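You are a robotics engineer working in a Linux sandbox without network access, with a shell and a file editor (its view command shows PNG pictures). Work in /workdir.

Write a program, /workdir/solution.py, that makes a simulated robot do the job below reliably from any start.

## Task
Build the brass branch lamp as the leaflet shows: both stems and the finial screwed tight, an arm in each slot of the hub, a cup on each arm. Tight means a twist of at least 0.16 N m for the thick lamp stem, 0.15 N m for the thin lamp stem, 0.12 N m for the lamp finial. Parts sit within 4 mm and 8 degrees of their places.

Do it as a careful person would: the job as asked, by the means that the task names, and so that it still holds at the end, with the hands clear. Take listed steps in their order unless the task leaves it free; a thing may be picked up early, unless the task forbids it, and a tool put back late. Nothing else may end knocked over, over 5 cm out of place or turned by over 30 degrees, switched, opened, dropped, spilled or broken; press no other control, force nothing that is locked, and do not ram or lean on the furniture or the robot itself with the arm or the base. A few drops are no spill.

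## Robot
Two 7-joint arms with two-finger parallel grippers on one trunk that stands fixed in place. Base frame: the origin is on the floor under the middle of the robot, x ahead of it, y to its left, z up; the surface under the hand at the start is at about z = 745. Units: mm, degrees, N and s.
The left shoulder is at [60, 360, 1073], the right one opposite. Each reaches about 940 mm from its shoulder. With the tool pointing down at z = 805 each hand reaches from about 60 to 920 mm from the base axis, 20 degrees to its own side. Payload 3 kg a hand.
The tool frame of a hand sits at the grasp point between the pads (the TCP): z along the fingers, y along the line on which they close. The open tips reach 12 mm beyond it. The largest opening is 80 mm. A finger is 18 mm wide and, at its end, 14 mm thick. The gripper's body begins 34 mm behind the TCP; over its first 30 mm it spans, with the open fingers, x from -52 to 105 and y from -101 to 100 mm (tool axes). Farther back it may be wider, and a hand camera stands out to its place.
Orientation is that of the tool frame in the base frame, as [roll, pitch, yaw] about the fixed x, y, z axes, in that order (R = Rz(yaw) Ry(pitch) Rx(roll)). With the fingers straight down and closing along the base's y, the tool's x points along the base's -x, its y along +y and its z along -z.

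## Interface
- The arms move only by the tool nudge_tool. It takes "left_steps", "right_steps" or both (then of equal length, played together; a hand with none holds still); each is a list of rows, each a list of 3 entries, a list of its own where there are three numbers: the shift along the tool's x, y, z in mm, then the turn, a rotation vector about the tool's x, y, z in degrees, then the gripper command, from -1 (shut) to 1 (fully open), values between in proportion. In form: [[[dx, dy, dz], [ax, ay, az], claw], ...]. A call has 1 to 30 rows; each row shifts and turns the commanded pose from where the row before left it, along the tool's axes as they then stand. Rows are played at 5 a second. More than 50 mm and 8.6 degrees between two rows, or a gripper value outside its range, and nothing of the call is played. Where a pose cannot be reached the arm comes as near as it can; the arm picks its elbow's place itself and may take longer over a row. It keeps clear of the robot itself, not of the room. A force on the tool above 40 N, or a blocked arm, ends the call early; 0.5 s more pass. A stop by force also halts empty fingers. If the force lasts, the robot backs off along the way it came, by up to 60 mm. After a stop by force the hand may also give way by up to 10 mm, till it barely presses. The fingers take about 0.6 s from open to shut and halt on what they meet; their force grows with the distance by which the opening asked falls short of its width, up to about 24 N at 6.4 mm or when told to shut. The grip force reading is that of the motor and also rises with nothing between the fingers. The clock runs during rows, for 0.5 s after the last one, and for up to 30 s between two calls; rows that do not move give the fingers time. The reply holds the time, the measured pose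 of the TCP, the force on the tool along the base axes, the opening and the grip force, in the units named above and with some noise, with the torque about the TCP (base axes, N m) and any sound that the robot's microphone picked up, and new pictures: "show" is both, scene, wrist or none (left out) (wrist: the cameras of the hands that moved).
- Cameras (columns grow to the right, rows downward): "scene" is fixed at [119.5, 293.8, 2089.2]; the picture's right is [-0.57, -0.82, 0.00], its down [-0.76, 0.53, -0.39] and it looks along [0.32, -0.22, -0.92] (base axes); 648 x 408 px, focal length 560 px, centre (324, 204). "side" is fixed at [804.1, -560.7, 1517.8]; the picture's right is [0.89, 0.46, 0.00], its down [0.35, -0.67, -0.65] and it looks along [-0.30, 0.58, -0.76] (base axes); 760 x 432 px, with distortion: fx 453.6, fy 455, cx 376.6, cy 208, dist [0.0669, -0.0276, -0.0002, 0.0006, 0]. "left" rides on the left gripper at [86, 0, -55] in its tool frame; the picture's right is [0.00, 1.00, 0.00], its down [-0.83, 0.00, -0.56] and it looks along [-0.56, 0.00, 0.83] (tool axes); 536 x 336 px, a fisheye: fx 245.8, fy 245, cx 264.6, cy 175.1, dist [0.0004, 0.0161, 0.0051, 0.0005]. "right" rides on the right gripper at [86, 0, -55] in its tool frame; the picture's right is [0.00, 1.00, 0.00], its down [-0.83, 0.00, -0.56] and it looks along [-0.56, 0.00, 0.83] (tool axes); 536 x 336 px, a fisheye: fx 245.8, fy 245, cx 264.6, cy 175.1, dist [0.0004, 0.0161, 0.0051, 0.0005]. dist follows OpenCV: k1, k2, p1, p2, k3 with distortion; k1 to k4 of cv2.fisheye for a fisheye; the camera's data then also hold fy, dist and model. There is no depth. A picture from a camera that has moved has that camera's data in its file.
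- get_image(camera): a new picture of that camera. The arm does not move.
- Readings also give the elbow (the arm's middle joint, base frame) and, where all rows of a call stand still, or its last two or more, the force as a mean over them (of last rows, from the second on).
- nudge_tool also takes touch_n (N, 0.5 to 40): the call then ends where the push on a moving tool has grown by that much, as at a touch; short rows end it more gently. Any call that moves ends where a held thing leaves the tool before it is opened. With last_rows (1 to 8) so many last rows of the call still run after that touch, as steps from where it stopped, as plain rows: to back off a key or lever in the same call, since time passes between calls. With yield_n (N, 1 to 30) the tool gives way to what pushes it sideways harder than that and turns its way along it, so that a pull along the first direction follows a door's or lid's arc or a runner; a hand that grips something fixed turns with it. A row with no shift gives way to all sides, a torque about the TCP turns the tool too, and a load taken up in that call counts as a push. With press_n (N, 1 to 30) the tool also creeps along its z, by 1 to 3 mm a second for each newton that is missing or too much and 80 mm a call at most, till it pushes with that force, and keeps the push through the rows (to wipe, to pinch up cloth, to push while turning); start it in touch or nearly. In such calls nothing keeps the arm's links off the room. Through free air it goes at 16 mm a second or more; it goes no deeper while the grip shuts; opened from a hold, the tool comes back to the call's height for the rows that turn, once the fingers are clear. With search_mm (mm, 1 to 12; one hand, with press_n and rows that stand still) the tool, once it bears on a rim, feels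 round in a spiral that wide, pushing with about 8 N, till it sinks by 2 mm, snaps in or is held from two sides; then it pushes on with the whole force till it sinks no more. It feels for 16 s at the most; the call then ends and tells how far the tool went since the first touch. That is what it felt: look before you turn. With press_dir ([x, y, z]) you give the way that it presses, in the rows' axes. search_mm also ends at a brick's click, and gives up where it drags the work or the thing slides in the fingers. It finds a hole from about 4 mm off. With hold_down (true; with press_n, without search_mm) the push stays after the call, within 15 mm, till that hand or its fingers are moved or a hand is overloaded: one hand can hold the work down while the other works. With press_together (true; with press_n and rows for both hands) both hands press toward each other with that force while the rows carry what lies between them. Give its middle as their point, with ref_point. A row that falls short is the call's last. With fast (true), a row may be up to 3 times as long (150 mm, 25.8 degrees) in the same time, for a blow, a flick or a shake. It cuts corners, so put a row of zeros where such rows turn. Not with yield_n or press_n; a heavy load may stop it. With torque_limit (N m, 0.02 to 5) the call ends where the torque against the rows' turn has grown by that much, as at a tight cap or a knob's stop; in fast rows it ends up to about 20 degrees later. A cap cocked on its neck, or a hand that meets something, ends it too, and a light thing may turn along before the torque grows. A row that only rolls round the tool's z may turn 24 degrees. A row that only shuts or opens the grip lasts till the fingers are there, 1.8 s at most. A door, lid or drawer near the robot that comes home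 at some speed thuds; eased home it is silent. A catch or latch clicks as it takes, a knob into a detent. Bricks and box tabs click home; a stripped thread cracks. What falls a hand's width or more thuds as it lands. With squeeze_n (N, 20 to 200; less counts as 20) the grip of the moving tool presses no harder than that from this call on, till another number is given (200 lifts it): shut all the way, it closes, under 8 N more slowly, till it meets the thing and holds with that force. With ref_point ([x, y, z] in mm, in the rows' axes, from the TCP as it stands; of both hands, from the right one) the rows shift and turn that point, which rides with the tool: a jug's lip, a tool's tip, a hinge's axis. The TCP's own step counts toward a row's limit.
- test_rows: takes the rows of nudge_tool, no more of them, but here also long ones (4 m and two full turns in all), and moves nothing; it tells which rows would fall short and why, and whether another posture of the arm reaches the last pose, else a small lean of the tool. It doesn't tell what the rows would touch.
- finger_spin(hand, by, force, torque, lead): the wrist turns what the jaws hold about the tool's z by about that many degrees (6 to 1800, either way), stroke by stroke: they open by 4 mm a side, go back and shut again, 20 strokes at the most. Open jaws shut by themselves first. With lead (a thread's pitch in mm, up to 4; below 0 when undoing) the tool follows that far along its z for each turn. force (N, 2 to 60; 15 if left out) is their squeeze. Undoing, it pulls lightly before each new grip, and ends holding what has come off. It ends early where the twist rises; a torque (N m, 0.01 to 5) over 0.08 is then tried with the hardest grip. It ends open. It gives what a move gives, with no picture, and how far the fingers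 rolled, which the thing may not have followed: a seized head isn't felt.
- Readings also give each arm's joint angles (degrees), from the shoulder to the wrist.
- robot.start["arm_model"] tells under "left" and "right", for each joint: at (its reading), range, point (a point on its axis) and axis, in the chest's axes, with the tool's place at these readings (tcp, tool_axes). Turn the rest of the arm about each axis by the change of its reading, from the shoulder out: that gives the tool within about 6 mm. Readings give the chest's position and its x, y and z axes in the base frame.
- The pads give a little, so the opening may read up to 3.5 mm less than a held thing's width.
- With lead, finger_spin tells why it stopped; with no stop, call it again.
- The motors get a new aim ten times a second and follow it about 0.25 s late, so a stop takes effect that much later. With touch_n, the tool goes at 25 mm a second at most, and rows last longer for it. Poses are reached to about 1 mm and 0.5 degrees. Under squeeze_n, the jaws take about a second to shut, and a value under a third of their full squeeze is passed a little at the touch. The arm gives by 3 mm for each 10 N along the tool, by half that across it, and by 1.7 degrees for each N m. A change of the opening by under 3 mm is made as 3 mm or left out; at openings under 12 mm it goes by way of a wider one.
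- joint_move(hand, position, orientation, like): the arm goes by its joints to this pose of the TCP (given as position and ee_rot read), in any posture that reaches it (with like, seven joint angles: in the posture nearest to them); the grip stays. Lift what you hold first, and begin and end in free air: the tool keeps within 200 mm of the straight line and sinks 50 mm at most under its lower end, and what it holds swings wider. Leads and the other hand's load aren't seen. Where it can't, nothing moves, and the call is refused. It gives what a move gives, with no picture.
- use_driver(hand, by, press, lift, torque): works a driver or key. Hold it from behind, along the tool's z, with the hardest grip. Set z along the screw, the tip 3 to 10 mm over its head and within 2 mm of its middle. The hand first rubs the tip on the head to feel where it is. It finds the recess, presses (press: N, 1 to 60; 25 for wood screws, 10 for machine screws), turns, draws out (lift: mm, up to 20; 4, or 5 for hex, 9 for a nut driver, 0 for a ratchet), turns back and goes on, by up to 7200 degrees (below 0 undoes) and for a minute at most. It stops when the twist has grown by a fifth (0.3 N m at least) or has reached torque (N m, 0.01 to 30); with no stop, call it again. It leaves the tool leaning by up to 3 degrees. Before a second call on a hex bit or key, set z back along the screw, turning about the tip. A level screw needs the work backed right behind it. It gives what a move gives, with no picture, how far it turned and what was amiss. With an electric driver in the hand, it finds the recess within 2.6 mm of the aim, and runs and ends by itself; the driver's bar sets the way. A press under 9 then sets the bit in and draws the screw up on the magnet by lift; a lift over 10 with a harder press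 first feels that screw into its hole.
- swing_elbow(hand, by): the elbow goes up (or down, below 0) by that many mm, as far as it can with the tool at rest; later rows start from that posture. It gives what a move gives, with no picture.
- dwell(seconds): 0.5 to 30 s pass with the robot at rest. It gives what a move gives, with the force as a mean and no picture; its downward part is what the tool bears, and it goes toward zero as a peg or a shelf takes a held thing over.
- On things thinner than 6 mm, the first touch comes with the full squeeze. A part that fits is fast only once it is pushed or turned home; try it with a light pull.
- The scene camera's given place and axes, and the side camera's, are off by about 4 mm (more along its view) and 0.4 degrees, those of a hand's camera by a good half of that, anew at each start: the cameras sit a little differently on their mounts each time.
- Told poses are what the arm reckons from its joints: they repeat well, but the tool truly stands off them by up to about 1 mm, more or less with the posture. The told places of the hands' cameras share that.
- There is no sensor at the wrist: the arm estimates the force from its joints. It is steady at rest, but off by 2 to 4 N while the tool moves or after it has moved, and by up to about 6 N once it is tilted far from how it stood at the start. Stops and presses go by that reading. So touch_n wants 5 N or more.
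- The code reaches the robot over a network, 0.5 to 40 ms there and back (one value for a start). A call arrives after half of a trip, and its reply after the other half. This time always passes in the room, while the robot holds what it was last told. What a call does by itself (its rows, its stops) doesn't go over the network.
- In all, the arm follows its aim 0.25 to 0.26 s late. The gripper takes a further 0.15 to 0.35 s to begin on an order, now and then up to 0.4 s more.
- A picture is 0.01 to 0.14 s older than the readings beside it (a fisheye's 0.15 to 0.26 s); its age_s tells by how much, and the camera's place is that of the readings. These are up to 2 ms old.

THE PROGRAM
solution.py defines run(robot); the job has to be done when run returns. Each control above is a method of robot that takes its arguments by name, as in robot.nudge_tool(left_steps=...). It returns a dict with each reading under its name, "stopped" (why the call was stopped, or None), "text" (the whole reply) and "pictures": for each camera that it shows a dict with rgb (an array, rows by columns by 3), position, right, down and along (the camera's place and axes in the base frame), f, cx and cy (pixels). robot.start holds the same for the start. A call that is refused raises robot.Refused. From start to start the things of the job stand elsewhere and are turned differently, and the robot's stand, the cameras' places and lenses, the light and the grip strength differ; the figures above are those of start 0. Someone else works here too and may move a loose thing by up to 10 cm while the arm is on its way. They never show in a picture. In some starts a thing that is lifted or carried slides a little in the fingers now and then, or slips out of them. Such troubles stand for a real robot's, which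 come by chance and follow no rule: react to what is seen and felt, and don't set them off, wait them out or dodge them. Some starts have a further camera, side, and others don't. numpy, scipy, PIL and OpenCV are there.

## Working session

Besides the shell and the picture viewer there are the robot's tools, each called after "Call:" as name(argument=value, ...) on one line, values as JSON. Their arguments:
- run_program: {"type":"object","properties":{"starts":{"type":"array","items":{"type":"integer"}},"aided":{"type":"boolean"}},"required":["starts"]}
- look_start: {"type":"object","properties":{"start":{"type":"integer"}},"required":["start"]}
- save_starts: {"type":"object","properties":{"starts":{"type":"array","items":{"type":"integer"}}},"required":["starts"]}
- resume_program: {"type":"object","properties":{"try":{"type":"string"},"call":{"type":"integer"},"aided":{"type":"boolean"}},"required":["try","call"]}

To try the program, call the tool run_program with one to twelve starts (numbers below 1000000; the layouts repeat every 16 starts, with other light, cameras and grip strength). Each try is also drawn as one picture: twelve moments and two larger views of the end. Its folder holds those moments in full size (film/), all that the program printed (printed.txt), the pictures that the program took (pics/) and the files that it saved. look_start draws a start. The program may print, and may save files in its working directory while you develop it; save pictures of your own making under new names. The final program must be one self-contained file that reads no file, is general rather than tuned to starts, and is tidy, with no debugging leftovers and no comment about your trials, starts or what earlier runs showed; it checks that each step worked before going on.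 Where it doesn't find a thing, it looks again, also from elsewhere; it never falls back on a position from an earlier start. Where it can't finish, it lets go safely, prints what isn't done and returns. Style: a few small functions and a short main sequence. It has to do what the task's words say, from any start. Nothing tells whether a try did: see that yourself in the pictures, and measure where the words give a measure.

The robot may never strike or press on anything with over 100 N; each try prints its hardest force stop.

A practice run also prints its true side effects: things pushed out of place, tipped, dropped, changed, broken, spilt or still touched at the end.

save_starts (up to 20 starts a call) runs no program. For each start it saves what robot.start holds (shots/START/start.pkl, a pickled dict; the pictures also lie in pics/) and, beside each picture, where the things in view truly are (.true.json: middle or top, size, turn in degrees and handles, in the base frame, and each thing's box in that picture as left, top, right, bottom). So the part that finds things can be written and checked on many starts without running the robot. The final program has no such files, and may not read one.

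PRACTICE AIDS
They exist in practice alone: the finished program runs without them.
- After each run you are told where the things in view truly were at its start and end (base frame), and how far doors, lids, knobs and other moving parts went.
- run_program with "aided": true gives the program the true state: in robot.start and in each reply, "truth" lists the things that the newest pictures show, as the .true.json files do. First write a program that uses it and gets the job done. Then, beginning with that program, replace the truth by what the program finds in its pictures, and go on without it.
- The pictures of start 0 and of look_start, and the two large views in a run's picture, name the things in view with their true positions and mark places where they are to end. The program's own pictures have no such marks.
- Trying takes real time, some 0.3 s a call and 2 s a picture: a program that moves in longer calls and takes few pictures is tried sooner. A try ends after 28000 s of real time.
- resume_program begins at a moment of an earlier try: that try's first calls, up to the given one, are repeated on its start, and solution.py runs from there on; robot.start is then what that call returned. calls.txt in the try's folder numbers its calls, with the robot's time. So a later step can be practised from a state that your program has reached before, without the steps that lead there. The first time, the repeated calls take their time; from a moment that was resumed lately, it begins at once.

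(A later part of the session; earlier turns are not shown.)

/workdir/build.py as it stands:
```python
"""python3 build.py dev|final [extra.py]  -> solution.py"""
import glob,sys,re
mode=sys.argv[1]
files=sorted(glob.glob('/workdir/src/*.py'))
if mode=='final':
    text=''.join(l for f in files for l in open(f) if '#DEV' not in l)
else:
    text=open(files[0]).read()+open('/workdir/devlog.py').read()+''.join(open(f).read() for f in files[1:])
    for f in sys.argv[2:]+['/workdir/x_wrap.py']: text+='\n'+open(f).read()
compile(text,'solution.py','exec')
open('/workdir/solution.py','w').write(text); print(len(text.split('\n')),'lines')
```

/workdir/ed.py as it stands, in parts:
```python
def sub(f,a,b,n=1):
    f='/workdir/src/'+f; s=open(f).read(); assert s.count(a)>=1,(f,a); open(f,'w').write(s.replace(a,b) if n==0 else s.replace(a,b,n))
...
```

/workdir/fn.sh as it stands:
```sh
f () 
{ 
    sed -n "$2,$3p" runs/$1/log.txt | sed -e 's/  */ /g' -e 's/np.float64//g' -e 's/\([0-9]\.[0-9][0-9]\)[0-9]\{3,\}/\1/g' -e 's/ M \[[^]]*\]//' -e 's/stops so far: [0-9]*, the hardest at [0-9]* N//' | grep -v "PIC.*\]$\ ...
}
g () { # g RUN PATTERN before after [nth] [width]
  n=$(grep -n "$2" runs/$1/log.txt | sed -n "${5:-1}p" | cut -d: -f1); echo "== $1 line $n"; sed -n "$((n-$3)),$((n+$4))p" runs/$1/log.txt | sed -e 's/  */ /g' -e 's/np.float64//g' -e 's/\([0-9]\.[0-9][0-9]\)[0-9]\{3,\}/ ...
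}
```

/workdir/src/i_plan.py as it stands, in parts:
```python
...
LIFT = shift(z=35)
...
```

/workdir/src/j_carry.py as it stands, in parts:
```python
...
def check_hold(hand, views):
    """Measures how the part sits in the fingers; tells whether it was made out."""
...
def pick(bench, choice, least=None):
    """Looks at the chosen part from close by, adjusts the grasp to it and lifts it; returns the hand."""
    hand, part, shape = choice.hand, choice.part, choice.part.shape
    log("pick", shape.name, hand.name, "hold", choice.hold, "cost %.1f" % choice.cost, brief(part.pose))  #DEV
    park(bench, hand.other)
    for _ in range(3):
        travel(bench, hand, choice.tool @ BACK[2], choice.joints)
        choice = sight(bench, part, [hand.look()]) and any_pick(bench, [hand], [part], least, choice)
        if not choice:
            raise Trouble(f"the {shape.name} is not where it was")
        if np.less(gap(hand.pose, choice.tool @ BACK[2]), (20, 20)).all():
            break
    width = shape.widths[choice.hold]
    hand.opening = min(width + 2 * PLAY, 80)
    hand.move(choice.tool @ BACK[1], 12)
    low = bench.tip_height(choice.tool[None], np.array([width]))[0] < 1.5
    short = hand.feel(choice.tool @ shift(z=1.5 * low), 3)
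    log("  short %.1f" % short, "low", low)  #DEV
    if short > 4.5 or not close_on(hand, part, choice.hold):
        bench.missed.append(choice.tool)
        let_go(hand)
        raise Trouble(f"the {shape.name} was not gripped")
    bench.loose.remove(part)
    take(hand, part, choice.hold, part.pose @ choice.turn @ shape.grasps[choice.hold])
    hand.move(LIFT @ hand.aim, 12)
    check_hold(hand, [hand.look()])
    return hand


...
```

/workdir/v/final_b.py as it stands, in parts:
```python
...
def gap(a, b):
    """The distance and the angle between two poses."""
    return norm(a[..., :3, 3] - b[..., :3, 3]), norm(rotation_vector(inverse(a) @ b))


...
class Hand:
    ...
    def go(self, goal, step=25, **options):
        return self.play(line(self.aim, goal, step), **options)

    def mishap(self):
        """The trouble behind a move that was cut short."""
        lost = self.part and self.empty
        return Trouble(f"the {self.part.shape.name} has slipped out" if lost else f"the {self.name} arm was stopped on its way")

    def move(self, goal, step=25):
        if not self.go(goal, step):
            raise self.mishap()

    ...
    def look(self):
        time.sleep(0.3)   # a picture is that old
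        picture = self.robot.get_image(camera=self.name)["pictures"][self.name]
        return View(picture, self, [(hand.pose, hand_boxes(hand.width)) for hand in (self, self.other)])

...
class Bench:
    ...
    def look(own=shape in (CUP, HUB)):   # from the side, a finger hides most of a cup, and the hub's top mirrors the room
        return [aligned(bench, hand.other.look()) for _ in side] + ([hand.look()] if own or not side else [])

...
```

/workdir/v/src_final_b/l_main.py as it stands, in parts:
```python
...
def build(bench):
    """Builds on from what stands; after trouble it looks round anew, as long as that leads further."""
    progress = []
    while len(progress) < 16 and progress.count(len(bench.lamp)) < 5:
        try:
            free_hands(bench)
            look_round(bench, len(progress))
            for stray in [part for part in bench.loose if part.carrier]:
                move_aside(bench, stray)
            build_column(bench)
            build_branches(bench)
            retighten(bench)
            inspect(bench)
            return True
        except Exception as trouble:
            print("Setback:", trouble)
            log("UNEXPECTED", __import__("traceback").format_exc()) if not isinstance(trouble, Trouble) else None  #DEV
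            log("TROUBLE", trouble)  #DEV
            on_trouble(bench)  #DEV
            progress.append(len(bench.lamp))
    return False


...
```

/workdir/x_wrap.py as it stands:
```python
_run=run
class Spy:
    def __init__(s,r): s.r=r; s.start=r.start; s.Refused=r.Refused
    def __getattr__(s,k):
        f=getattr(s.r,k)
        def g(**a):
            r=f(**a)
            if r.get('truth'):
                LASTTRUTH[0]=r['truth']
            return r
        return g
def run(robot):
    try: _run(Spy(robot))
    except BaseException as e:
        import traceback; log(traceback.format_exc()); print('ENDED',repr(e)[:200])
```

```bash
cd /workdir; . ./fn.sh; f 041_start156 952 962 170; echo; f 041_start140 840 858 170; echo; f 041_start151 494 509 170; echo; f 041_start149 782 808 170; echo; g 041_start167 "TROUBLE the threads" 16 1
```

```text
 hold arm support 0.74 156 change [ 0.9 0.9 -1.3] [ 3.8 -0.6 -0. ]
 arm [568.4 -71. 969.8] yaw 123.6 tilt 1.0
 #452 r t1068.6 [ 552.7 -47. 1013.1] [-179.3, 20.5, 123.6] F [1.2 1.3 0.4] w 18.6 0.1 q [-10 17 51 113 -37 66 116] 
 #453 r t1070.3 [558.1 -54.6 989.3] [-179.3, 20.5, 123.6] F [ 0.7 1.1 -0.2] w 18.6 0.0 q [-14 21 55 114 -42 65 119] right hand out of reach, approached as far as the arm 
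 #454 r t1071.0 [558.1 -54.6 989.4] [-179.3, 20.5, 123.6] F [ 0.5 1. -0.1] w 18.6 0.1 q [-14 21 55 114 -42 65 119] right hand out of reach, approached as far as the arm c
 #455 r t1072.1 [ 547.5 -36.9 1045.2] [-179.3, 20.5, 123.6] F [ 0.5 1.1 -0.4] w 18.6 0.1 q [-14 16 58 110 -36 70 115] 
TROUBLE the arm was not handed over
 #456 l t1073.0 [ 580.4 -108.2 948.9] [-0.3, -78.5, -149.7] F [ 2.4 0.1 -1.9] w 9.0 39.7 q [ 53 51 9 89 -103 103 -42] 
 #457 r t1073.9 [ 547.3 -36.7 1045.1] [-179.3, 20.5, 123.6] F [ 0.6 1.4 -0.3] w 18.6 0.1 q [-14 16 58 110 -36 70 115] 
put down [459.3 -21.7 758.4] yaw 180.0 tilt 90.0 0.26 -2.93

pick arm right hold 50 cost 35.6 [424.9 319.7 757.8] yaw -24.6 tilt 90.0
 #404 l t964.0 [ 486.5 419.5 1070.9] [179.9, 0.2, 84.9] F [ 0.6 -0.2 1.3] w 17.9 0.1 q [ -6 -20 -2 140 0 60 -103] 
 #405 r t966.4 [372.1 287.4 826.5] [-177.8, -0.1, -114.7] F [-0.6 -1.9 0.3] w 79.8 0.0 q [64 47 1 84 -4 49 2] 
 #406 r t967.4 [441.9 287.1 826. ] [-177.9, -0.2, -114.8] F [-2.5 -0.2 0.6] w 79.8 0.1 q [59 54 1 72 -3 54 -3] 
 see support 0.87 moved ((0.36), (2.20))
 arm [424.9 319.8 757.5] yaw -22.5 tilt 90.2
 #408 r t969.7 [444.6 287.7 792.4] [-177.7, 0.2, -112.3] F [-2.3 2.1 -0.3] w 20.4 0.1 q [59 58 1 71 -4 51 -6] 
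 #409 r t972.1 [446.1 288.3 766.4] [-177.7, 0.3, -112.3] F [-3.5 0.7 0.7] w 20.4 0.1 q [59 61 1 69 -4 50 -6] 
 short 1.6 low True
 #410 r t973.2 [446.2 288.2 766.4] [-177.7, 0.2, -112.3] F [-3.4 0.3 0.1] w 14.8 39.8 q [59 61 1 69 -4 50 -6] 
 #411 r t974.7 [446.2 288.2 766.4] [-177.7, 0.2, -112.3] F [-3.3 0.4 0.1] w 14.8 40.3 q [59 61 1 69 -4 50 -6] 
 width 14.8 nominal 6.0
 #412 r t975.6 [446.2 288.3 766.6] [-177.7, 0.3, -112.3] F [-3. 0.4 0.2] w 28.8 0.1 q [59 61 1 69 -4 50 -6] 
 #413 r t976.7 [443.9 288. 825.2] [-177.7, 0.2, -112.3] F [-2.2 -0.5 -1.6] w 28.8 0.0 q [59 54 2 72 -4 53 -5] 
TROUBLE the arm was not gripped
 #414 l t977.6 [ 486.4 419.5 1070.9] [-180.0, 0.2, 84.9] F [ 0.4 -0.2 0.3] w 17.9 0.0 q [ -6 -20 -2 140 -1 60 -103] 

pick arm right hold 18 cost 30.4 [515.1 225.9 755.8] yaw 35.5 tilt 84.6
 #236 r t743.9 [ 614.7 20.2 1164.9] [179.9, 14.0, -120.2] F [-2.4 0.2 0.2] w 80.0 0.0 q [ 32 13 2 92 7 63 -29] 
 #237 r t746.4 [468.3 225.7 818.5] [179.9, -5.6, -55.5] F [-1. -0.4 1.2] w 80.0 0.0 q [ 57 48 -1 83 -6 51 -64] 
 see support 0.81 moved ((2.80), (1.08))
 arm [512.3 226.5 755.7] yaw 36.5 tilt 84.5
 #239 r t748.2 [467.6 223.6 783.1] [-179.7, -5.4, -54.1] F [-2.3 0. 0.2] w 23.8 0.1 q [ 56 52 0 83 -7 47 -65] 
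 #240 r t750.8 [469.9 221.2 758.2] [-179.7, -5.4, -54.1] F [ 0.1 -1.9 1.5] w 23.8 0.0 q [ 56 54 0 82 -7 45 -65] stopped in row 9 (right hand): the force on the tool chang
 short 1.7 low True
 #241 r t752.0 [469.8 221.2 758.2] [-179.7, -5.4, -54.1] F [ 0.1 -1.9 1.5] w 0.0 29.9 q [ 56 54 0 82 -7 45 -65] 
 width 0.0 nominal 9.5
 #242 r t753.1 [469.8 221.2 758.2] [-179.7, -5.4, -54.1] F [ 0. -1.9 1.5] w 14.0 0.2 q [ 56 54 0 82 -7 45 -65] 
 #243 r t755.0 [465.8 226.6 817.4] [-179.7, -5.4, -54.1] F [-1.6 -1.1 1.7] w 14.0 0.1 q [ 56 48 0 84 -7 50 -65] 
TROUBLE the arm was not gripped
 #244 l t756.7 [ 487.4 419.7 1070.9] [179.8, -0.1, 136.7] F [-0.1 0.2 -0.9] w 37.6 0.1 q [ -7 -20 -1 140 0 60 -51] 

handover left to hold 0 cost 20.0 [ 571.7 -170. 890. ] yaw 120.0 tilt 0.0
 #381 l t945.6 [550.5 535.3 988.5] [179.9, 0.7, 133.4] F [ 0.7 -0.6 -1. ] w 9.1 22.2 q [ 2 1 -22 130 1 48 -67] 
 #382 l t947.6 [678.6 260.2 998. ] [-178.6, -51.5, 70.4] F [ 1.2 1.1 -2.4] w 9.1 22.3 q [ 28 22 -7 106 -54 68 -59] 
 #383 l t952.1 [ 659.3 -77.8 1059.6] [-175.5, -89.3, 25.5] F [ 1. -1.8 -1.2] w 9.1 21.7 q [ 54 37 -4 89 -93 81 -54] 
 #384 l t955.4 [ 577.5 -207.1 869.2] [-166.9, -89.5, 16.8] F [ 1.6 -2.9 -2.5] w 9.1 22.3 q [ 64 72 -1 56 -87 92 -53] 
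 #385 r t958.4 [ 633.2 -269.8 1137.6] [-179.8, 19.7, 120.0] F [-2.9 0.8 -1.3] w 80.2 0.0 q [ 35 0 -20 110 -21 65 82] 
POSTURE [ 44.4 0.4 -30. 110.5 -21. 65.2 82.7]
 #386 r t959.7 [ 553.3 -138.4 947.5] [-179.9, 19.8, 120.0] F [-3. -0.3 -1. ] w 80.2 0.2 q [ 55 10 -27 128 -22 45 104] 
 hold arm support 0.89 224 change [ 1.9 0.5 -1.8] [ 0.2 0.7 -1.1]
 arm [ 567.9 -169.1 891.2] yaw 120.1 tilt 1.2
 #389 r t962.4 [ 552.2 -144.9 933.7] [179.5, 21.2, 119.8] F [-3.1 1.1 -0.5] w 17.9 0.1 q [ 55 11 -28 130 -24 42 107] 
 #390 r t964.7 [ 561. -159.2 891.7] [179.5, 21.2, 119.8] F [-2.6 1.1 -1.8] w 17.9 0.0 q [ 53 16 -28 130 -24 36 106] 
 #391 r t965.9 [ 561.1 -159.2 891.8] [179.4, 21.2, 119.8] F [-1.7 1.4 -1.5] w 4.2 22.1 q [ 53 16 -28 130 -24 36 106] 
 width 4.2 nominal 4.2
 #392 l t967.0 [ 577.4 -207.1 869.4] [-167.8, -89.5, 17.8] F [ 0.1 -2.8 -0.8] w 23.2 0.0 q [ 64 72 -1 56 -87 92 -53] 
 #393 l t968.2 [ 525.2 -237.2 869.3] [-165.9, -89.5, 15.9] F [ 1. -1.9 -0.4] w 23.2 0.1 q [ 68 74 0 52 -85 97 -54] 
 hold arm support 0.74 114 change [-0.1 0.2 0.1] [ 0.1 0.2 -0.2]
 arm [ 567.3 -169.6 891.1] yaw 120.1 tilt 0.9
seat arm right [572. 25.1 870.2] yaw -108.9 tilt 0.0
TROUBLE the left hand finds no clear route
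 #396 l t972.5 [ 525.4 -237.1 869.4] [-167.4, -89.5, 17.3] F [ 1. -1.8 -0.4] w 23.2 0.1 q [ 68 74 0 52 -85 97 -54] 

== 041_start167 line 1505
CHECKPOINT call 710 lamp 16 YAWS []
 #711 r t1482.6 [ 486.1 -421.1 1071.2] [179.8, 0.2, -164.2] F [-0.4 0.4 0.8] w 56.4 0.1 q [ -8 -20 0 140 0 60 -24] 
 #712 l t1484.3 [ 598.4 159.9 1059.1] [179.7, 36.3, 89.9] F [-1.7 0.8 0. ] w 80.0 0.0 q [ 11 3 1 121 44 56 -104] 
 #713 l t1487.0 [ 644.7 81.4 1043.7] [180.0, 0.1, 100.8] F [-0.1 0.1 0.4] w 80.0 0.0 q [ 25 18 1 98 0 64 -54] 
 #714 l PIC 209
 lamp left support 0.75 118 moved [-0.1 -0.3 0. ] to [644.6 81.5]
 #715 l t1488.7 [ 644.4 81.7 1009.6] [180.0, 0.1, 100.8] F [0. 0.4 0.3] w 38.5 0.1 q [ 25 20 1 100 0 59 -54] 
 #716 l t1491.0 [644.5 81.9 985.1] [180.0, 0.1, 100.8] F [1.4 0.2 0.9] w 38.5 0.0 q [ 24 22 1 102 0 56 -54] 
 #717 l t1554.9 [643.7 81.9 990.2] [-179.4, -0.4, -38.7] F [ 0.6 -0.6 -0.2] w 37.7 0.1 q [ -6 25 36 102 -18 58 -182] fingers rolled: 860.0 | strokes: 6
 #718 l t1628.6 [ 643.8 81.4 1013.2] [-179.6, -0.4, 1.3] F [-0.1 0.5 -1.2] w 0.0 0.1 q [ -3 23 32 100 -14 61 -144] the grip shut on nothing fingers rolled: 707.0 | stroke
 #719 l t1630.6 [ 643.9 81.4 1013.2] [-179.6, -0.4, 1.3] F [ 0.1 0.6 -1.3] w 0.0 0.1 q [ -3 23 32 100 -14 61 -144] the jaws are shut, and hold nothing fingers rolled: 0.0
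 #720 l t1631.7 [ 643.8 81.4 1013.2] [-179.6, -0.4, 1.3] F [ 0.1 0.6 -1.4] w 38.0 0.2 q [ -3 23 32 100 -14 61 -144] 
 #721 l t1632.8 [ 643.5 81.3 1073.3] [-179.6, -0.5, 1.3] F [ 0.9 0.2 -0.8] w 38.0 0.0 q [ -3 20 33 95 -12 68 -146] 
CHECKPOINT call 721 lamp 16 YAWS []
TROUBLE the threads are not felt to be tight
 #722 l t1633.7 [ 643.5 81.3 1073. ] [-179.6, -0.4, 1.3] F [ 0.8 0.2 -0.8] w 38.0 0.0 q [ -3 20 33 95 -12 68 -146] 
```

```bash
cd /workdir; sed -n '/^def travel/,/^def park/p' src/h_bench.py; sed -n '/^def park/,+12p' src/h_bench.py; sed -n '/^def route/,/^def travel/p' src/h_bench.py | head -60; sed -n '/^def tighten/,/^$/p' src/k_fit.py
```

```text
def travel(bench, hand, goal, joints):
    """Takes a hand through free air to a pose, by a quick route that keeps clear of everything and its load over the board."""
    balls = np.vstack([bench.obstacles(hand.part)[::3], hand.other.balls()])
    load = apply(hand.part.offset, hand.part.shape.cloud[::8]) if hand.part else np.zeros((0, 3))

    def judge(angles):
        tools = hand.chain.forward(angles)[0]
        tips, spots = bench.tip_height(tools, np.full(len(tools), hand.width)), tools[:, :3, 3]
        perils = bench.peril(apply(tools, load.mean(0))) if hand.part else np.zeros(len(tools))
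        return np.minimum(bench.room(hand, tools, angles, hand.width, balls, 0, load), tips), spots, perils

    def risk(first, last):
        rooms, spots, perils = judge(np.linspace(first, last, 4 + int(np.abs(first - last).max() / 5)))
        lack = (np.minimum(22, (end_rooms + 0.3 * cdist(spots, places)).min(1)) - 4 - rooms).max()
        bulge = norm(spots - np.linspace(spots[0], spots[-1], len(spots))).max()
        sag = min(spots[0, 2], spots[-1, 2]) - spots[:, 2].min()
        stray = 50 * (perils - np.linspace(perils[0], perils[-1], len(perils))).sum()
        return np.inf if lack > 9 or bulge > 150 or sag > 35 else (80 if hand.part else 40) * max(lack, 0) + max(stray, 0)

    ends = np.array([hand.joints, joints])
    end_rooms, places, end_perils = judge(ends)
    vias = np.vstack([stations_near(hand, hand.pose, hand.joints), stations_near(hand, goal, joints),
                      hand.trail, ends.mean(0), (*hand.parked[:6], ends[:, 6].mean())])
    for count in (0, 100, 250):   # where the plain stations are not enough, others are scattered between the ends
        blends = np.random.default_rng(count).dirichlet([0.4, 0.4, 0.2], (count, 7)) @ np.vstack([ends, hand.parked])
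        strays = np.random.default_rng(count).normal(np.diagonal(blends, 0, 1, 2), (12, 12, 0, 12, 12, 12, 12))
        stations = np.vstack([vias, np.clip(strays, hand.chain.low, hand.chain.high)])
        rooms, spots, perils = judge(stations)
        good = (rooms > 15) & (np.abs(spots - (560, 0, 1025)) < (260, 560, 235)).all(1)
        route = cheapest_route(np.vstack([ends, stations[good]]), np.r_[end_perils, perils[good]], risk)
        if route is not None:
            hand.trail = np.vstack([hand.joints, route])
            for via in route:
                hand.swing(hand.chain.forward(via[None])[0][0], via)
            return hand.swing(goal, joints)
    raise Trouble(f"the {hand.name} hand finds no clear route")


def park(bench, hand):
def park(bench, hand):
    if np.abs(hand.joints - hand.parked).max() > 12:
        travel(bench, hand, hand.chain.forward(hand.parked[None])[0][0], hand.parked)


def sights(target, headings, slopes, distances, glances=(0,)):
    """The tool's poses in which its camera sees a target, along a heading and down a slope, so far off its own axis."""
    heading, slope, distance, glance = np.transpose(list(product(headings, slopes, distances, glances)))
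    eyes = shift(*target) @ turn(Z, heading) @ turn(Y, 90 + slope) @ shift(z=-distance)
    return eyes @ turn(Z, 90) @ turn(X, glance) @ inverse(MOUNT)


def peek(bench, hand, tools, costs, other=None):
def tighten(hand, shape, twist, least=0):
    """Turns the part between the fingers; tells whether, after at least so many degrees, the twist rose above that given."""
    turned = 0
    for margin in (1.5, 1.5, 1.5, 1.25, 1.1):   # a weak grip slips before the larger margin is reached
        reply = hand.read(hand.robot.finger_spin(hand=hand.name, by=1440, force=15, torque=margin * twist, lead=1.25))
        hand.aim, hand.opening = hand.pose, float(hand.width)
        turned += abs(reply["fingers rolled"])
        if "rose to the torque" in reply["text"] and turned >= least:
            snug(hand)
            return True
        if "hold nothing" in reply["text"]:
            hand.grip(shape.widths[0] + 2 * PLAY)
            break
    return False
```

```bash
cd /workdir; . ./fn.sh; grep -n "#717 \|#718 \|#719 " runs/041_start167/log.txt | sed 's/  */ /g' | cut -c1-700; echo; tail -60 runs/041_start167/log.txt | grep "fingers rolled" | sed 's/  */ /g' | cut -c1-600; echo; grep "fingers rolled" runs/041_start167/log.txt | head -8 | sed 's/  */ /g' | cut -c1-420; echo; for d in runs/038* runs/039* runs/041*; do echo -n "${d:5} "; awk '/CHECKPOINT.*lamp 16/{p=1} p&&/fingers rolled/{match($0,/fingers rolled: [0-9.]+/); r=substr($0,RSTART+16,RLENGTH-16); match($0,/q \[[^]]*\]/); printf "%s (%s) ", r, substr($0,RSTART+RLENGTH-5,4)}' $d/log.txt; echo; done; sed -n '/^def snug/,/^$/p' src/k_fit.py
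```

```text
1499: #717 l t1554.9 [643.7 81.9 990.2] [-179.4, -0.4, -38.7] F [ 0.6 -0.6 -0.2] M [0.11, 0.1, -0.12] w 37.7 0.1 q [ -6 25 36 102 -18 58 -182] fingers rolled: 860.0 | strokes: 6
1500: #718 l t1628.6 [ 643.8 81.4 1013.2] [-179.6, -0.4, 1.3] F [-0.1 0.5 -1.2] M [-0.04, -0.04, -0.08] w 0.0 0.1 q [ -3 23 32 100 -14 61 -144] the grip shut on nothing fingers rolled: 707.0 | strokes: 5
1501: #719 l t1630.6 [ 643.9 81.4 1013.2] [-179.6, -0.4, 1.3] F [ 0.1 0.6 -1.3] M [-0.04, -0.03, -0.08] w 0.0 0.1 q [ -3 23 32 100 -14 61 -144] the jaws are shut, and hold nothing fingers rolled: 0.0 | strokes: 0

 #754 l t1718.3 [645. 81.6 987.5] [-179.8, 0.4, 103.7] F [-0.1 0.5 -0.6] M [-0.15, 0.04, -0.05] w 37.7 0.0 q [ 9 23 18 102 -8 57 -46] the twist at the wrist rose to the torque asked for fingers rolled: 286.0 | strokes: 5

 #76 l t205.3 [689.9 78.9 847. ] [-179.9, -1.2, 47.4] F [-0.1 1. -0.7] M [-0.2, -0.03, -0.07] w 51.4 0.0 q [ 4 43 24 93 -23 48 -95] the twist at the wrist rose to the torque asked for fingers rolled: 1066.0 | strokes: 8
 #169 l t415.0 [647. 80.2 935.3] [179.5, -0.2, -39.7] F [ 0.7 0.7 -0.7] M [-0.16, 0.06, 0.13] w 34.5 0.0 q [ -6 31 36 102 -22 53 -181] fingers rolled: 950.0 | strokes: 6
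 #170 l t472.5 [646.7 80.8 933.1] [-179.2, 0.1, 108.1] F [ 0.3 -0.6 0. ] M [-0.12, -0.02, -0.06] w 34.4 0.1 q [ 12 27 15 103 -8 52 -42] the twist at the wrist rose to the torque asked for fingers rolled: 564.0 | strokes: 6
 #231 l t635.2 [646.4 80.8 990.7] [-180.0, -0.6, -39.1] F [-0.3 0.5 0.6] M [-0.05, 0.04, 0.0] w 38.0 0.0 q [ -3 25 33 101 -16 58 -184] fingers rolled: 950.0 | strokes: 6
 #232 l t699.8 [646.7 80.9 988.7] [179.7, -0.4, -59.3] F [-0.8 0.4 -1.3] M [-0.05, -0.15, 0.05] w 38.0 0.0 q [ -10 28 41 101 -20 59 -201] fingers rolled: 920.0 | strokes: 6
 #233 l t746.4 [646.8 80.7 989. ] [179.9, 0.1, 86.2] F [-0.8 0.3 0.7] M [-0.07, -0.04, -0.01] w 37.8 0.1 q [ 8 23 20 101 -9 57 -63] the twist at the wrist rose to the torque asked for fingers rolled: 371.0 | strokes: 5
 #717 l t1554.9 [643.7 81.9 990.2] [-179.4, -0.4, -38.7] F [ 0.6 -0.6 -0.2] M [0.11, 0.1, -0.12] w 37.7 0.1 q [ -6 25 36 102 -18 58 -182] fingers rolled: 860.0 | strokes: 6
 #718 l t1628.6 [ 643.8 81.4 1013.2] [-179.6, -0.4, 1.3] F [-0.1 0.5 -1.2] M [-0.04, -0.04, -0.08] w 0.0 0.1 q [ -3 23 32 100 -14 61 -144] the grip shut on nothing fingers rolled: 707.0 | strokes: 5

038_start116 2.0 (-125) 
038_start117 16.0 (  36) 
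038_start118 2.0 (8 54) 
038_start119 16.0 (-156) 
038_start120 16.0 (8 38) 
038_start121 2.0 ( -71) 
038_start122 15.0 (-159) 
038_start123 315.0 ( -25) 
038_start124 16.0 (  27) 
038_start125 2.0 (  49) 
038_start126 77.0 ( -65) 
038_start127 2.0 (8 11) 
039_start128 
039_start129 780.0 (-185) 292.0 (-125) 
039_start130 
039_start131 16.0 (-148) 
039_start133 2.0 ( -69) 
039_start134 15.0 (8 21) 
039_start137 
039_start138 
041_start140 15.0 (  23) 
041_start149 2.0 (  44) 
041_start151 1.0 (  39) 
041_start155 2.0 (9 39) 
041_start156 
041_start161 16.0 (-100) 
041_start165 2.0 (-154) 
041_start167 860.0 (-182) 707.0 (-144) 0.0 (-144) 286.0 ( -46) 
def snug(hand):
    """A last twist with the full grip, till the fingers slip; it also draws up the threads below."""
    opening = hand.opening
    hand.grip(0)
    hand.play(hand.aim @ turn(Z, np.arange(2, 15, 2)), still=2, torque_limit=0.6)
    loaded = hand.torque[2]  #DEV
    hand.grip(opening)
    log("  TWIST %.2f" % (loaded - hand.torque[2]))  #DEV
```

```bash
cd /workdir; . ./fn.sh; for r in 041_start167 039_start129 038_start123 038_start126; do echo $r; grep -n "^seat arm\|^  *hub \[\|TWIST" runs/$r/log.txt | sed 's/  */ /g' | cut -c1-70 | awk '/TWIST/||/seat arm/{print} /hub/{h=$0} END{print h}'; done; grep -n "lamp left support\|lamp right support" runs/041_start167/log.txt | tail -7 | sed 's/  */ /g'; ls runs/041_start167/pics | tail -40 | tr '\n' ' '; sed -n '/^FINIAL/,+4p' src/b_shapes.py
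```

```text
041_start167
171: TWIST -0.26
384: TWIST 0.11
515: TWIST 0.12
661:seat arm left [700.1 103.5 870.2] yaw 22.8 tilt 0.0
769:seat arm right [683.7 35.9 870.2] yaw -49.2 tilt 0.0
903:seat arm left [641.3 140.3 870.2] yaw 94.8 tilt 0.0
1015:seat arm right [615.2 31.8 870.2] yaw -121.2 tilt 0.0
1126:seat arm left [588.8 96.2 870.2] yaw 166.8 tilt 0.0
1588: TWIST 0.13
1604: hub [644.7 81.5 845. ] yaw -49.2 tilt 0.0
039_start129
162: TWIST 0.55
373: TWIST 0.13
521: TWIST 0.19
577:seat arm left [700.7 100.7 870.2] yaw 23.9 tilt 0.0
801:seat arm right [686.5 35.2 870.2] yaw -48.1 tilt 0.0
909:seat arm left [642.3 134.5 870.2] yaw 95.9 tilt 0.0
1113:seat arm right [618.6 27.6 870.2] yaw -120.1 tilt 0.0
1257:seat arm right [618.2 28.2 870.2] yaw -120.1 tilt 0.0
1390:seat arm right [591.1 88.7 870.2] yaw 167.9 tilt 0.0
2019: TWIST 0.15
2035: hub [647.2 78.6 845. ] yaw 167.9 tilt 0.0
038_start123
124: TWIST 0.51
321: TWIST 0.07
475: TWIST 0.12
532:seat arm left [698.5 57.4 870.2] yaw 29.3 tilt 0.0
795:seat arm right [690.8 -10.7 870.2] yaw -42.7 tilt 0.0
905:seat arm left [637.9 85.1 870.2] yaw 101.3 tilt 0.0
1015:seat arm right [623.5 -23.4 870.2] yaw -114.7 tilt 0.0
1196:seat arm right [591.2 35.6 870.2] yaw 173.3 tilt 0.0
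1590: TWIST 0.11
1606: hub [648.7 29.6 845. ] yaw -42.7 tilt 0.0
038_start126
222: TWIST 0.35
366: TWIST 0.08
585: TWIST 0.24
671:seat arm right [637.1 45. 870.2] yaw -35.6 tilt 0.0
757:seat arm left [637.7 113. 870.2] yaw 36.4 tilt 0.0
866:seat arm right [572.8 23.6 870.2] yaw -107.6 tilt 0.0
973:seat arm left [572. 133.9 870.2] yaw 108.4 tilt 0.0
1078:seat arm left [531.7 78.5 870.2] yaw -179.6 tilt 0.0
1445: TWIST 0.13
1461: hub [589.7 79.5 845. ] yaw -35.6 tilt 0.0
1474: lamp left support 0.75 147 moved [0.3 0. 0.2] to [645. 81.7]
1483: lamp left support 0.74 137 moved [0.4 0. 0.2] to [645. 81.8]
1485: lamp right support 0.82 57 moved [0.3 0.1 0.3] to [645. 81.8]
1496: lamp left support 0.75 118 moved [-0.1 -0.3 0. ] to [644.6 81.5]
1573: lamp left support 0.85 341 moved [-0.2 0.1 -0. ] to [644.8 81.7]
1581: lamp left support 0.80 139 moved [-0.5 0.6 0. ] to [644.3 82.3]
1602: lamp left support 0.84 318 moved [ 0.4 -0.8 -0. ] to [644.7 81.5]
748_left.json 748_left.png 749_right.json 749_right.png 753_left.json 753_left.png 754_right.json 754_right.png 757_left.json 757_left.png 758_right.json 758_right.png 763_left.json 763_left.png 777_left.json 777_left.png 779_left.json 779_left.png 781_left.json 781_left.png 783_left.json 783_left.png 786_right.json 786_right.png 789_right.json 789_right.png 791_right.json 791_right.png 793_right.json 793_right.png 796_left.json 796_left.png 799_right.json 799_right.png 802_left.json 802_left.png 813_left.json 813_left.png 816_right.json 816_right.png FINIAL = Shape("finial", lathe([(8.8, 0), (8.8, 10.6), (6.2, 13.3), (12.2, 18.4), (12.2, 30), (3.9, 41.2), (1.2, 47.8)]),
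               (0, 0, 24), leaning(0, 92), across(31.5, 24.5, 0) + across(3, 17.6, -90, -75, 118),
               seat=24, entry=8, thread=6, twist=0.12)
CUP = Shape("cup", lathe([(12, 0), (12, 1.6), (6.5, 4), (6.5, 8)])
            + lathe([(6.7, 8), (13.5, 12.1), (19.1, 18.9), (22, 26.6)], 10),
```

```bash
cd /workdir; cp v/src_final_b/h_bench.py v/src_final_b/i_plan.py src/; diff -r src v/src_final_b && echo reverted; grep -n "missed" src/*.py x_*.py mock*.py 2>/dev/null | cut -c1-170 | grep -v x_resume; cat ed.py; cat allexpo.sh
```

```text
reverted
src/h_bench.py:27:        self.missed = []   # the tool's poses at picks that failed
src/i_plan.py:106:    misses = sum((gap(tools, tool)[0] < 12) & (np.abs(tools[:, :3, 1] @ tool[:3, 1]) > 0.95) for tool in bench.missed)
src/j_carry.py:87:        bench.missed.append(choice.tool)
def sub(f,a,b,n=1):
    f='/workdir/src/'+f; s=open(f).read(); assert s.count(a)>=1,(f,a); open(f,'w').write(s.replace(a,b) if n==0 else s.replace(a,b,n))
def cut(f,a,b,new):
    f='/workdir/src/'+f; s=open(f).read(); i=s.index(a); j=s.index(b,i) if b else len(s); open(f,'w').write(s[:i]+new+s[j:])
export OMP_NUM_THREADS=1 OPENBLAS_NUM_THREADS=1
(MLOG=v/m1.log python3 expo.py ${1:-0 1 2 3 4 5 6 7} > v/o1.txt 2>&1 &  MLOG=v/m2.log python3 expo.py ${2:-8 9 10 11 12 13 14 15} > v/o2.txt 2>&1; wait); cat v/o1.txt v/o2.txt | grep -v "lamp is built" | sed 's/  */ /g' | cut -c1-200; grep -c "lamp is built" v/o1.txt v/o2.txt; python3 exposum.py
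```

```bash
cd /workdir; cat > /tmp/e90.py <<'EOF'
from ed import *
sub('h_bench.py',"self.missed = []   # the tool's poses at picks that failed","self.missed = []   # the tool's poses at picks that failed, and how much each failure counts")
sub('i_plan.py',"""    misses = sum((gap(tools, tool)[0] < 12) & (np.abs(tools[:, :3, 1] @ tool[:3, 1]) > 0.95) for tool in bench.missed)
""","""    misses = sum(weight * (gap(tools, tool)[0] < 12) * (np.abs(tools[:, :3, 1] @ tool[:3, 1]) > 0.95)
                 for tool, weight in bench.missed)
""")
sub('j_carry.py',"bench.missed.append(choice.tool)","bench.missed.append((choice.tool, 1))")
sub('j_carry.py',"""    hand.move(LIFT @ hand.aim, 12)
    check_hold(hand, [hand.look()])
    return hand
""","""    if not hand.go(LIFT @ hand.aim, 12) or hand.empty:
        bench.missed.append((choice.tool, 0.3))   # the grip may have been too shallow
        raise hand.mishap()
    check_hold(hand, [hand.look()])
    return hand
""")
sub('l_main.py',"while len(progress) < 16 and progress.count(len(bench.lamp)) < 5:","while len(progress) < 20 and progress.count(len(bench.lamp)) < 7:")
EOF
PYTHONPATH=. python3 /tmp/e90.py; diff -r src v/src_final_b; python3 build.py dev x_few.py; timeout 570 bash allexpo.sh
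```

```text
diff -r src/h_bench.py v/src_final_b/h_bench.py
27c27
<         self.missed = []   # the tool's poses at picks that failed, and how much each failure counts
---
>         self.missed = []   # the tool's poses at picks that failed
diff -r src/i_plan.py v/src_final_b/i_plan.py
106,107c106
<     misses = sum(weight * (gap(tools, tool)[0] < 12) * (np.abs(tools[:, :3, 1] @ tool[:3, 1]) > 0.95)
<                  for tool, weight in bench.missed)
---
>     misses = sum((gap(tools, tool)[0] < 12) & (np.abs(tools[:, :3, 1] @ tool[:3, 1]) > 0.95) for tool in bench.missed)
diff -r src/j_carry.py v/src_final_b/j_carry.py
87c87
<         bench.missed.append((choice.tool, 1))
---
>         bench.missed.append(choice.tool)
92,94c92
<     if not hand.go(LIFT @ hand.aim, 12) or hand.empty:
<         bench.missed.append((choice.tool, 0.3))   # the grip may have been too shallow
<         raise hand.mishap()
---
>     hand.move(LIFT @ hand.aim, 12)
diff -r src/l_main.py v/src_final_b/l_main.py
136c136
<     while len(progress) < 20 and progress.count(len(bench.lamp)) < 7:
---
>     while len(progress) < 16 and progress.count(len(bench.lamp)) < 5:
1883 lines
 sim 1271 cpu 39 rss 167 {}
 sim 1331 cpu 46 rss 171 {}
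 sim 1343 cpu 44 rss 176 {}
 sim 1319 cpu 44 rss 179 {}
 sim 1360 cpu 55 rss 182 {}
 sim 1269 cpu 45 rss 187 {}
 sim 1252 cpu 40 rss 190 {}
 sim 1360 cpu 46 rss 194 {(440, 'l', 'arm'): -1.4}
 sim 1226 cpu 40 rss 167 {}
 sim 1316 cpu 44 rss 171 {}
 sim 1234 cpu 41 rss 176 {}
 sim 1288 cpu 42 rss 180 {}
 sim 1238 cpu 39 rss 183 {}
 sim 1274 cpu 49 rss 187 {}
 sim 1309 cpu 46 rss 190 {}
 sim 1269 cpu 45 rss 194 {}
v/o1.txt:8
v/o2.txt:8
hand_over  t/run   200 edge< 0:   0.0 30:   0.6 60:   8.4 90:  12.6 120:  36.8  mean h 204  risk 27.03
pick       t/run    42 edge< 0:   0.2 30:   7.1 60:  12.2 90:  16.0 120:  22.4  mean h 27  risk 3.04
present    t/run   142 edge< 0:   0.0 30:   0.2 60:   2.7 90:   6.0 120:  17.3  mean h 202  risk 16.04
put_down   t/run     4 edge< 0:   0.0 30:   0.0 60:   0.5 90:   0.8 120:   1.7  mean h 44  risk 0.10
seat       t/run   117 edge< 0:   0.0 30:   0.0 60:   2.6 90:   6.5 120:  17.2  mean h 162  risk 11.21
all        t/run   505 edge< 0:   0.2 30:   7.9 60:  26.3 90:  42.0 120:  95.5  mean h 178  risk 57.42
[68, 67, 61, 57, 65, 48, 56, 73, 48, 66, 44, 60, 46, 49, 60, 50]
```

```bash
cd /workdir; python3 build.py final; python3 lint.py; diff solution.py v/final_b.py; cp solution.py v/final_c.py; rm -rf v/src_final_c; cp -r src v/src_final_c; grep -n "open(\|truth\|pickle\|#DEV\|log(" solution.py
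```

```text
1782 lines
long fn travel 35
long fn fetch 29
0 triple blanks
811c811
<         self.missed = []   # the tool's poses at picks that failed, and how much each failure counts
---
>         self.missed = []   # the tool's poses at picks that failed
1097,1098c1097
<     misses = sum(weight * (gap(tools, tool)[0] < 12) * (np.abs(tools[:, :3, 1] @ tool[:3, 1]) > 0.95)
<                  for tool, weight in bench.missed)
---
>     misses = sum((gap(tools, tool)[0] < 12) & (np.abs(tools[:, :3, 1] @ tool[:3, 1]) > 0.95) for tool in bench.missed)
1214c1213
<         bench.missed.append((choice.tool, 1))
---
>         bench.missed.append(choice.tool)
1219,1221c1218
<     if not hand.go(LIFT @ hand.aim, 12) or hand.empty:
<         bench.missed.append((choice.tool, 0.3))   # the grip may have been too shallow
<         raise hand.mishap()
---
>     hand.move(LIFT @ hand.aim, 12)
1742c1739
<     while len(progress) < 20 and progress.count(len(bench.lamp)) < 7:
---
>     while len(progress) < 16 and progress.count(len(bench.lamp)) < 5:
```

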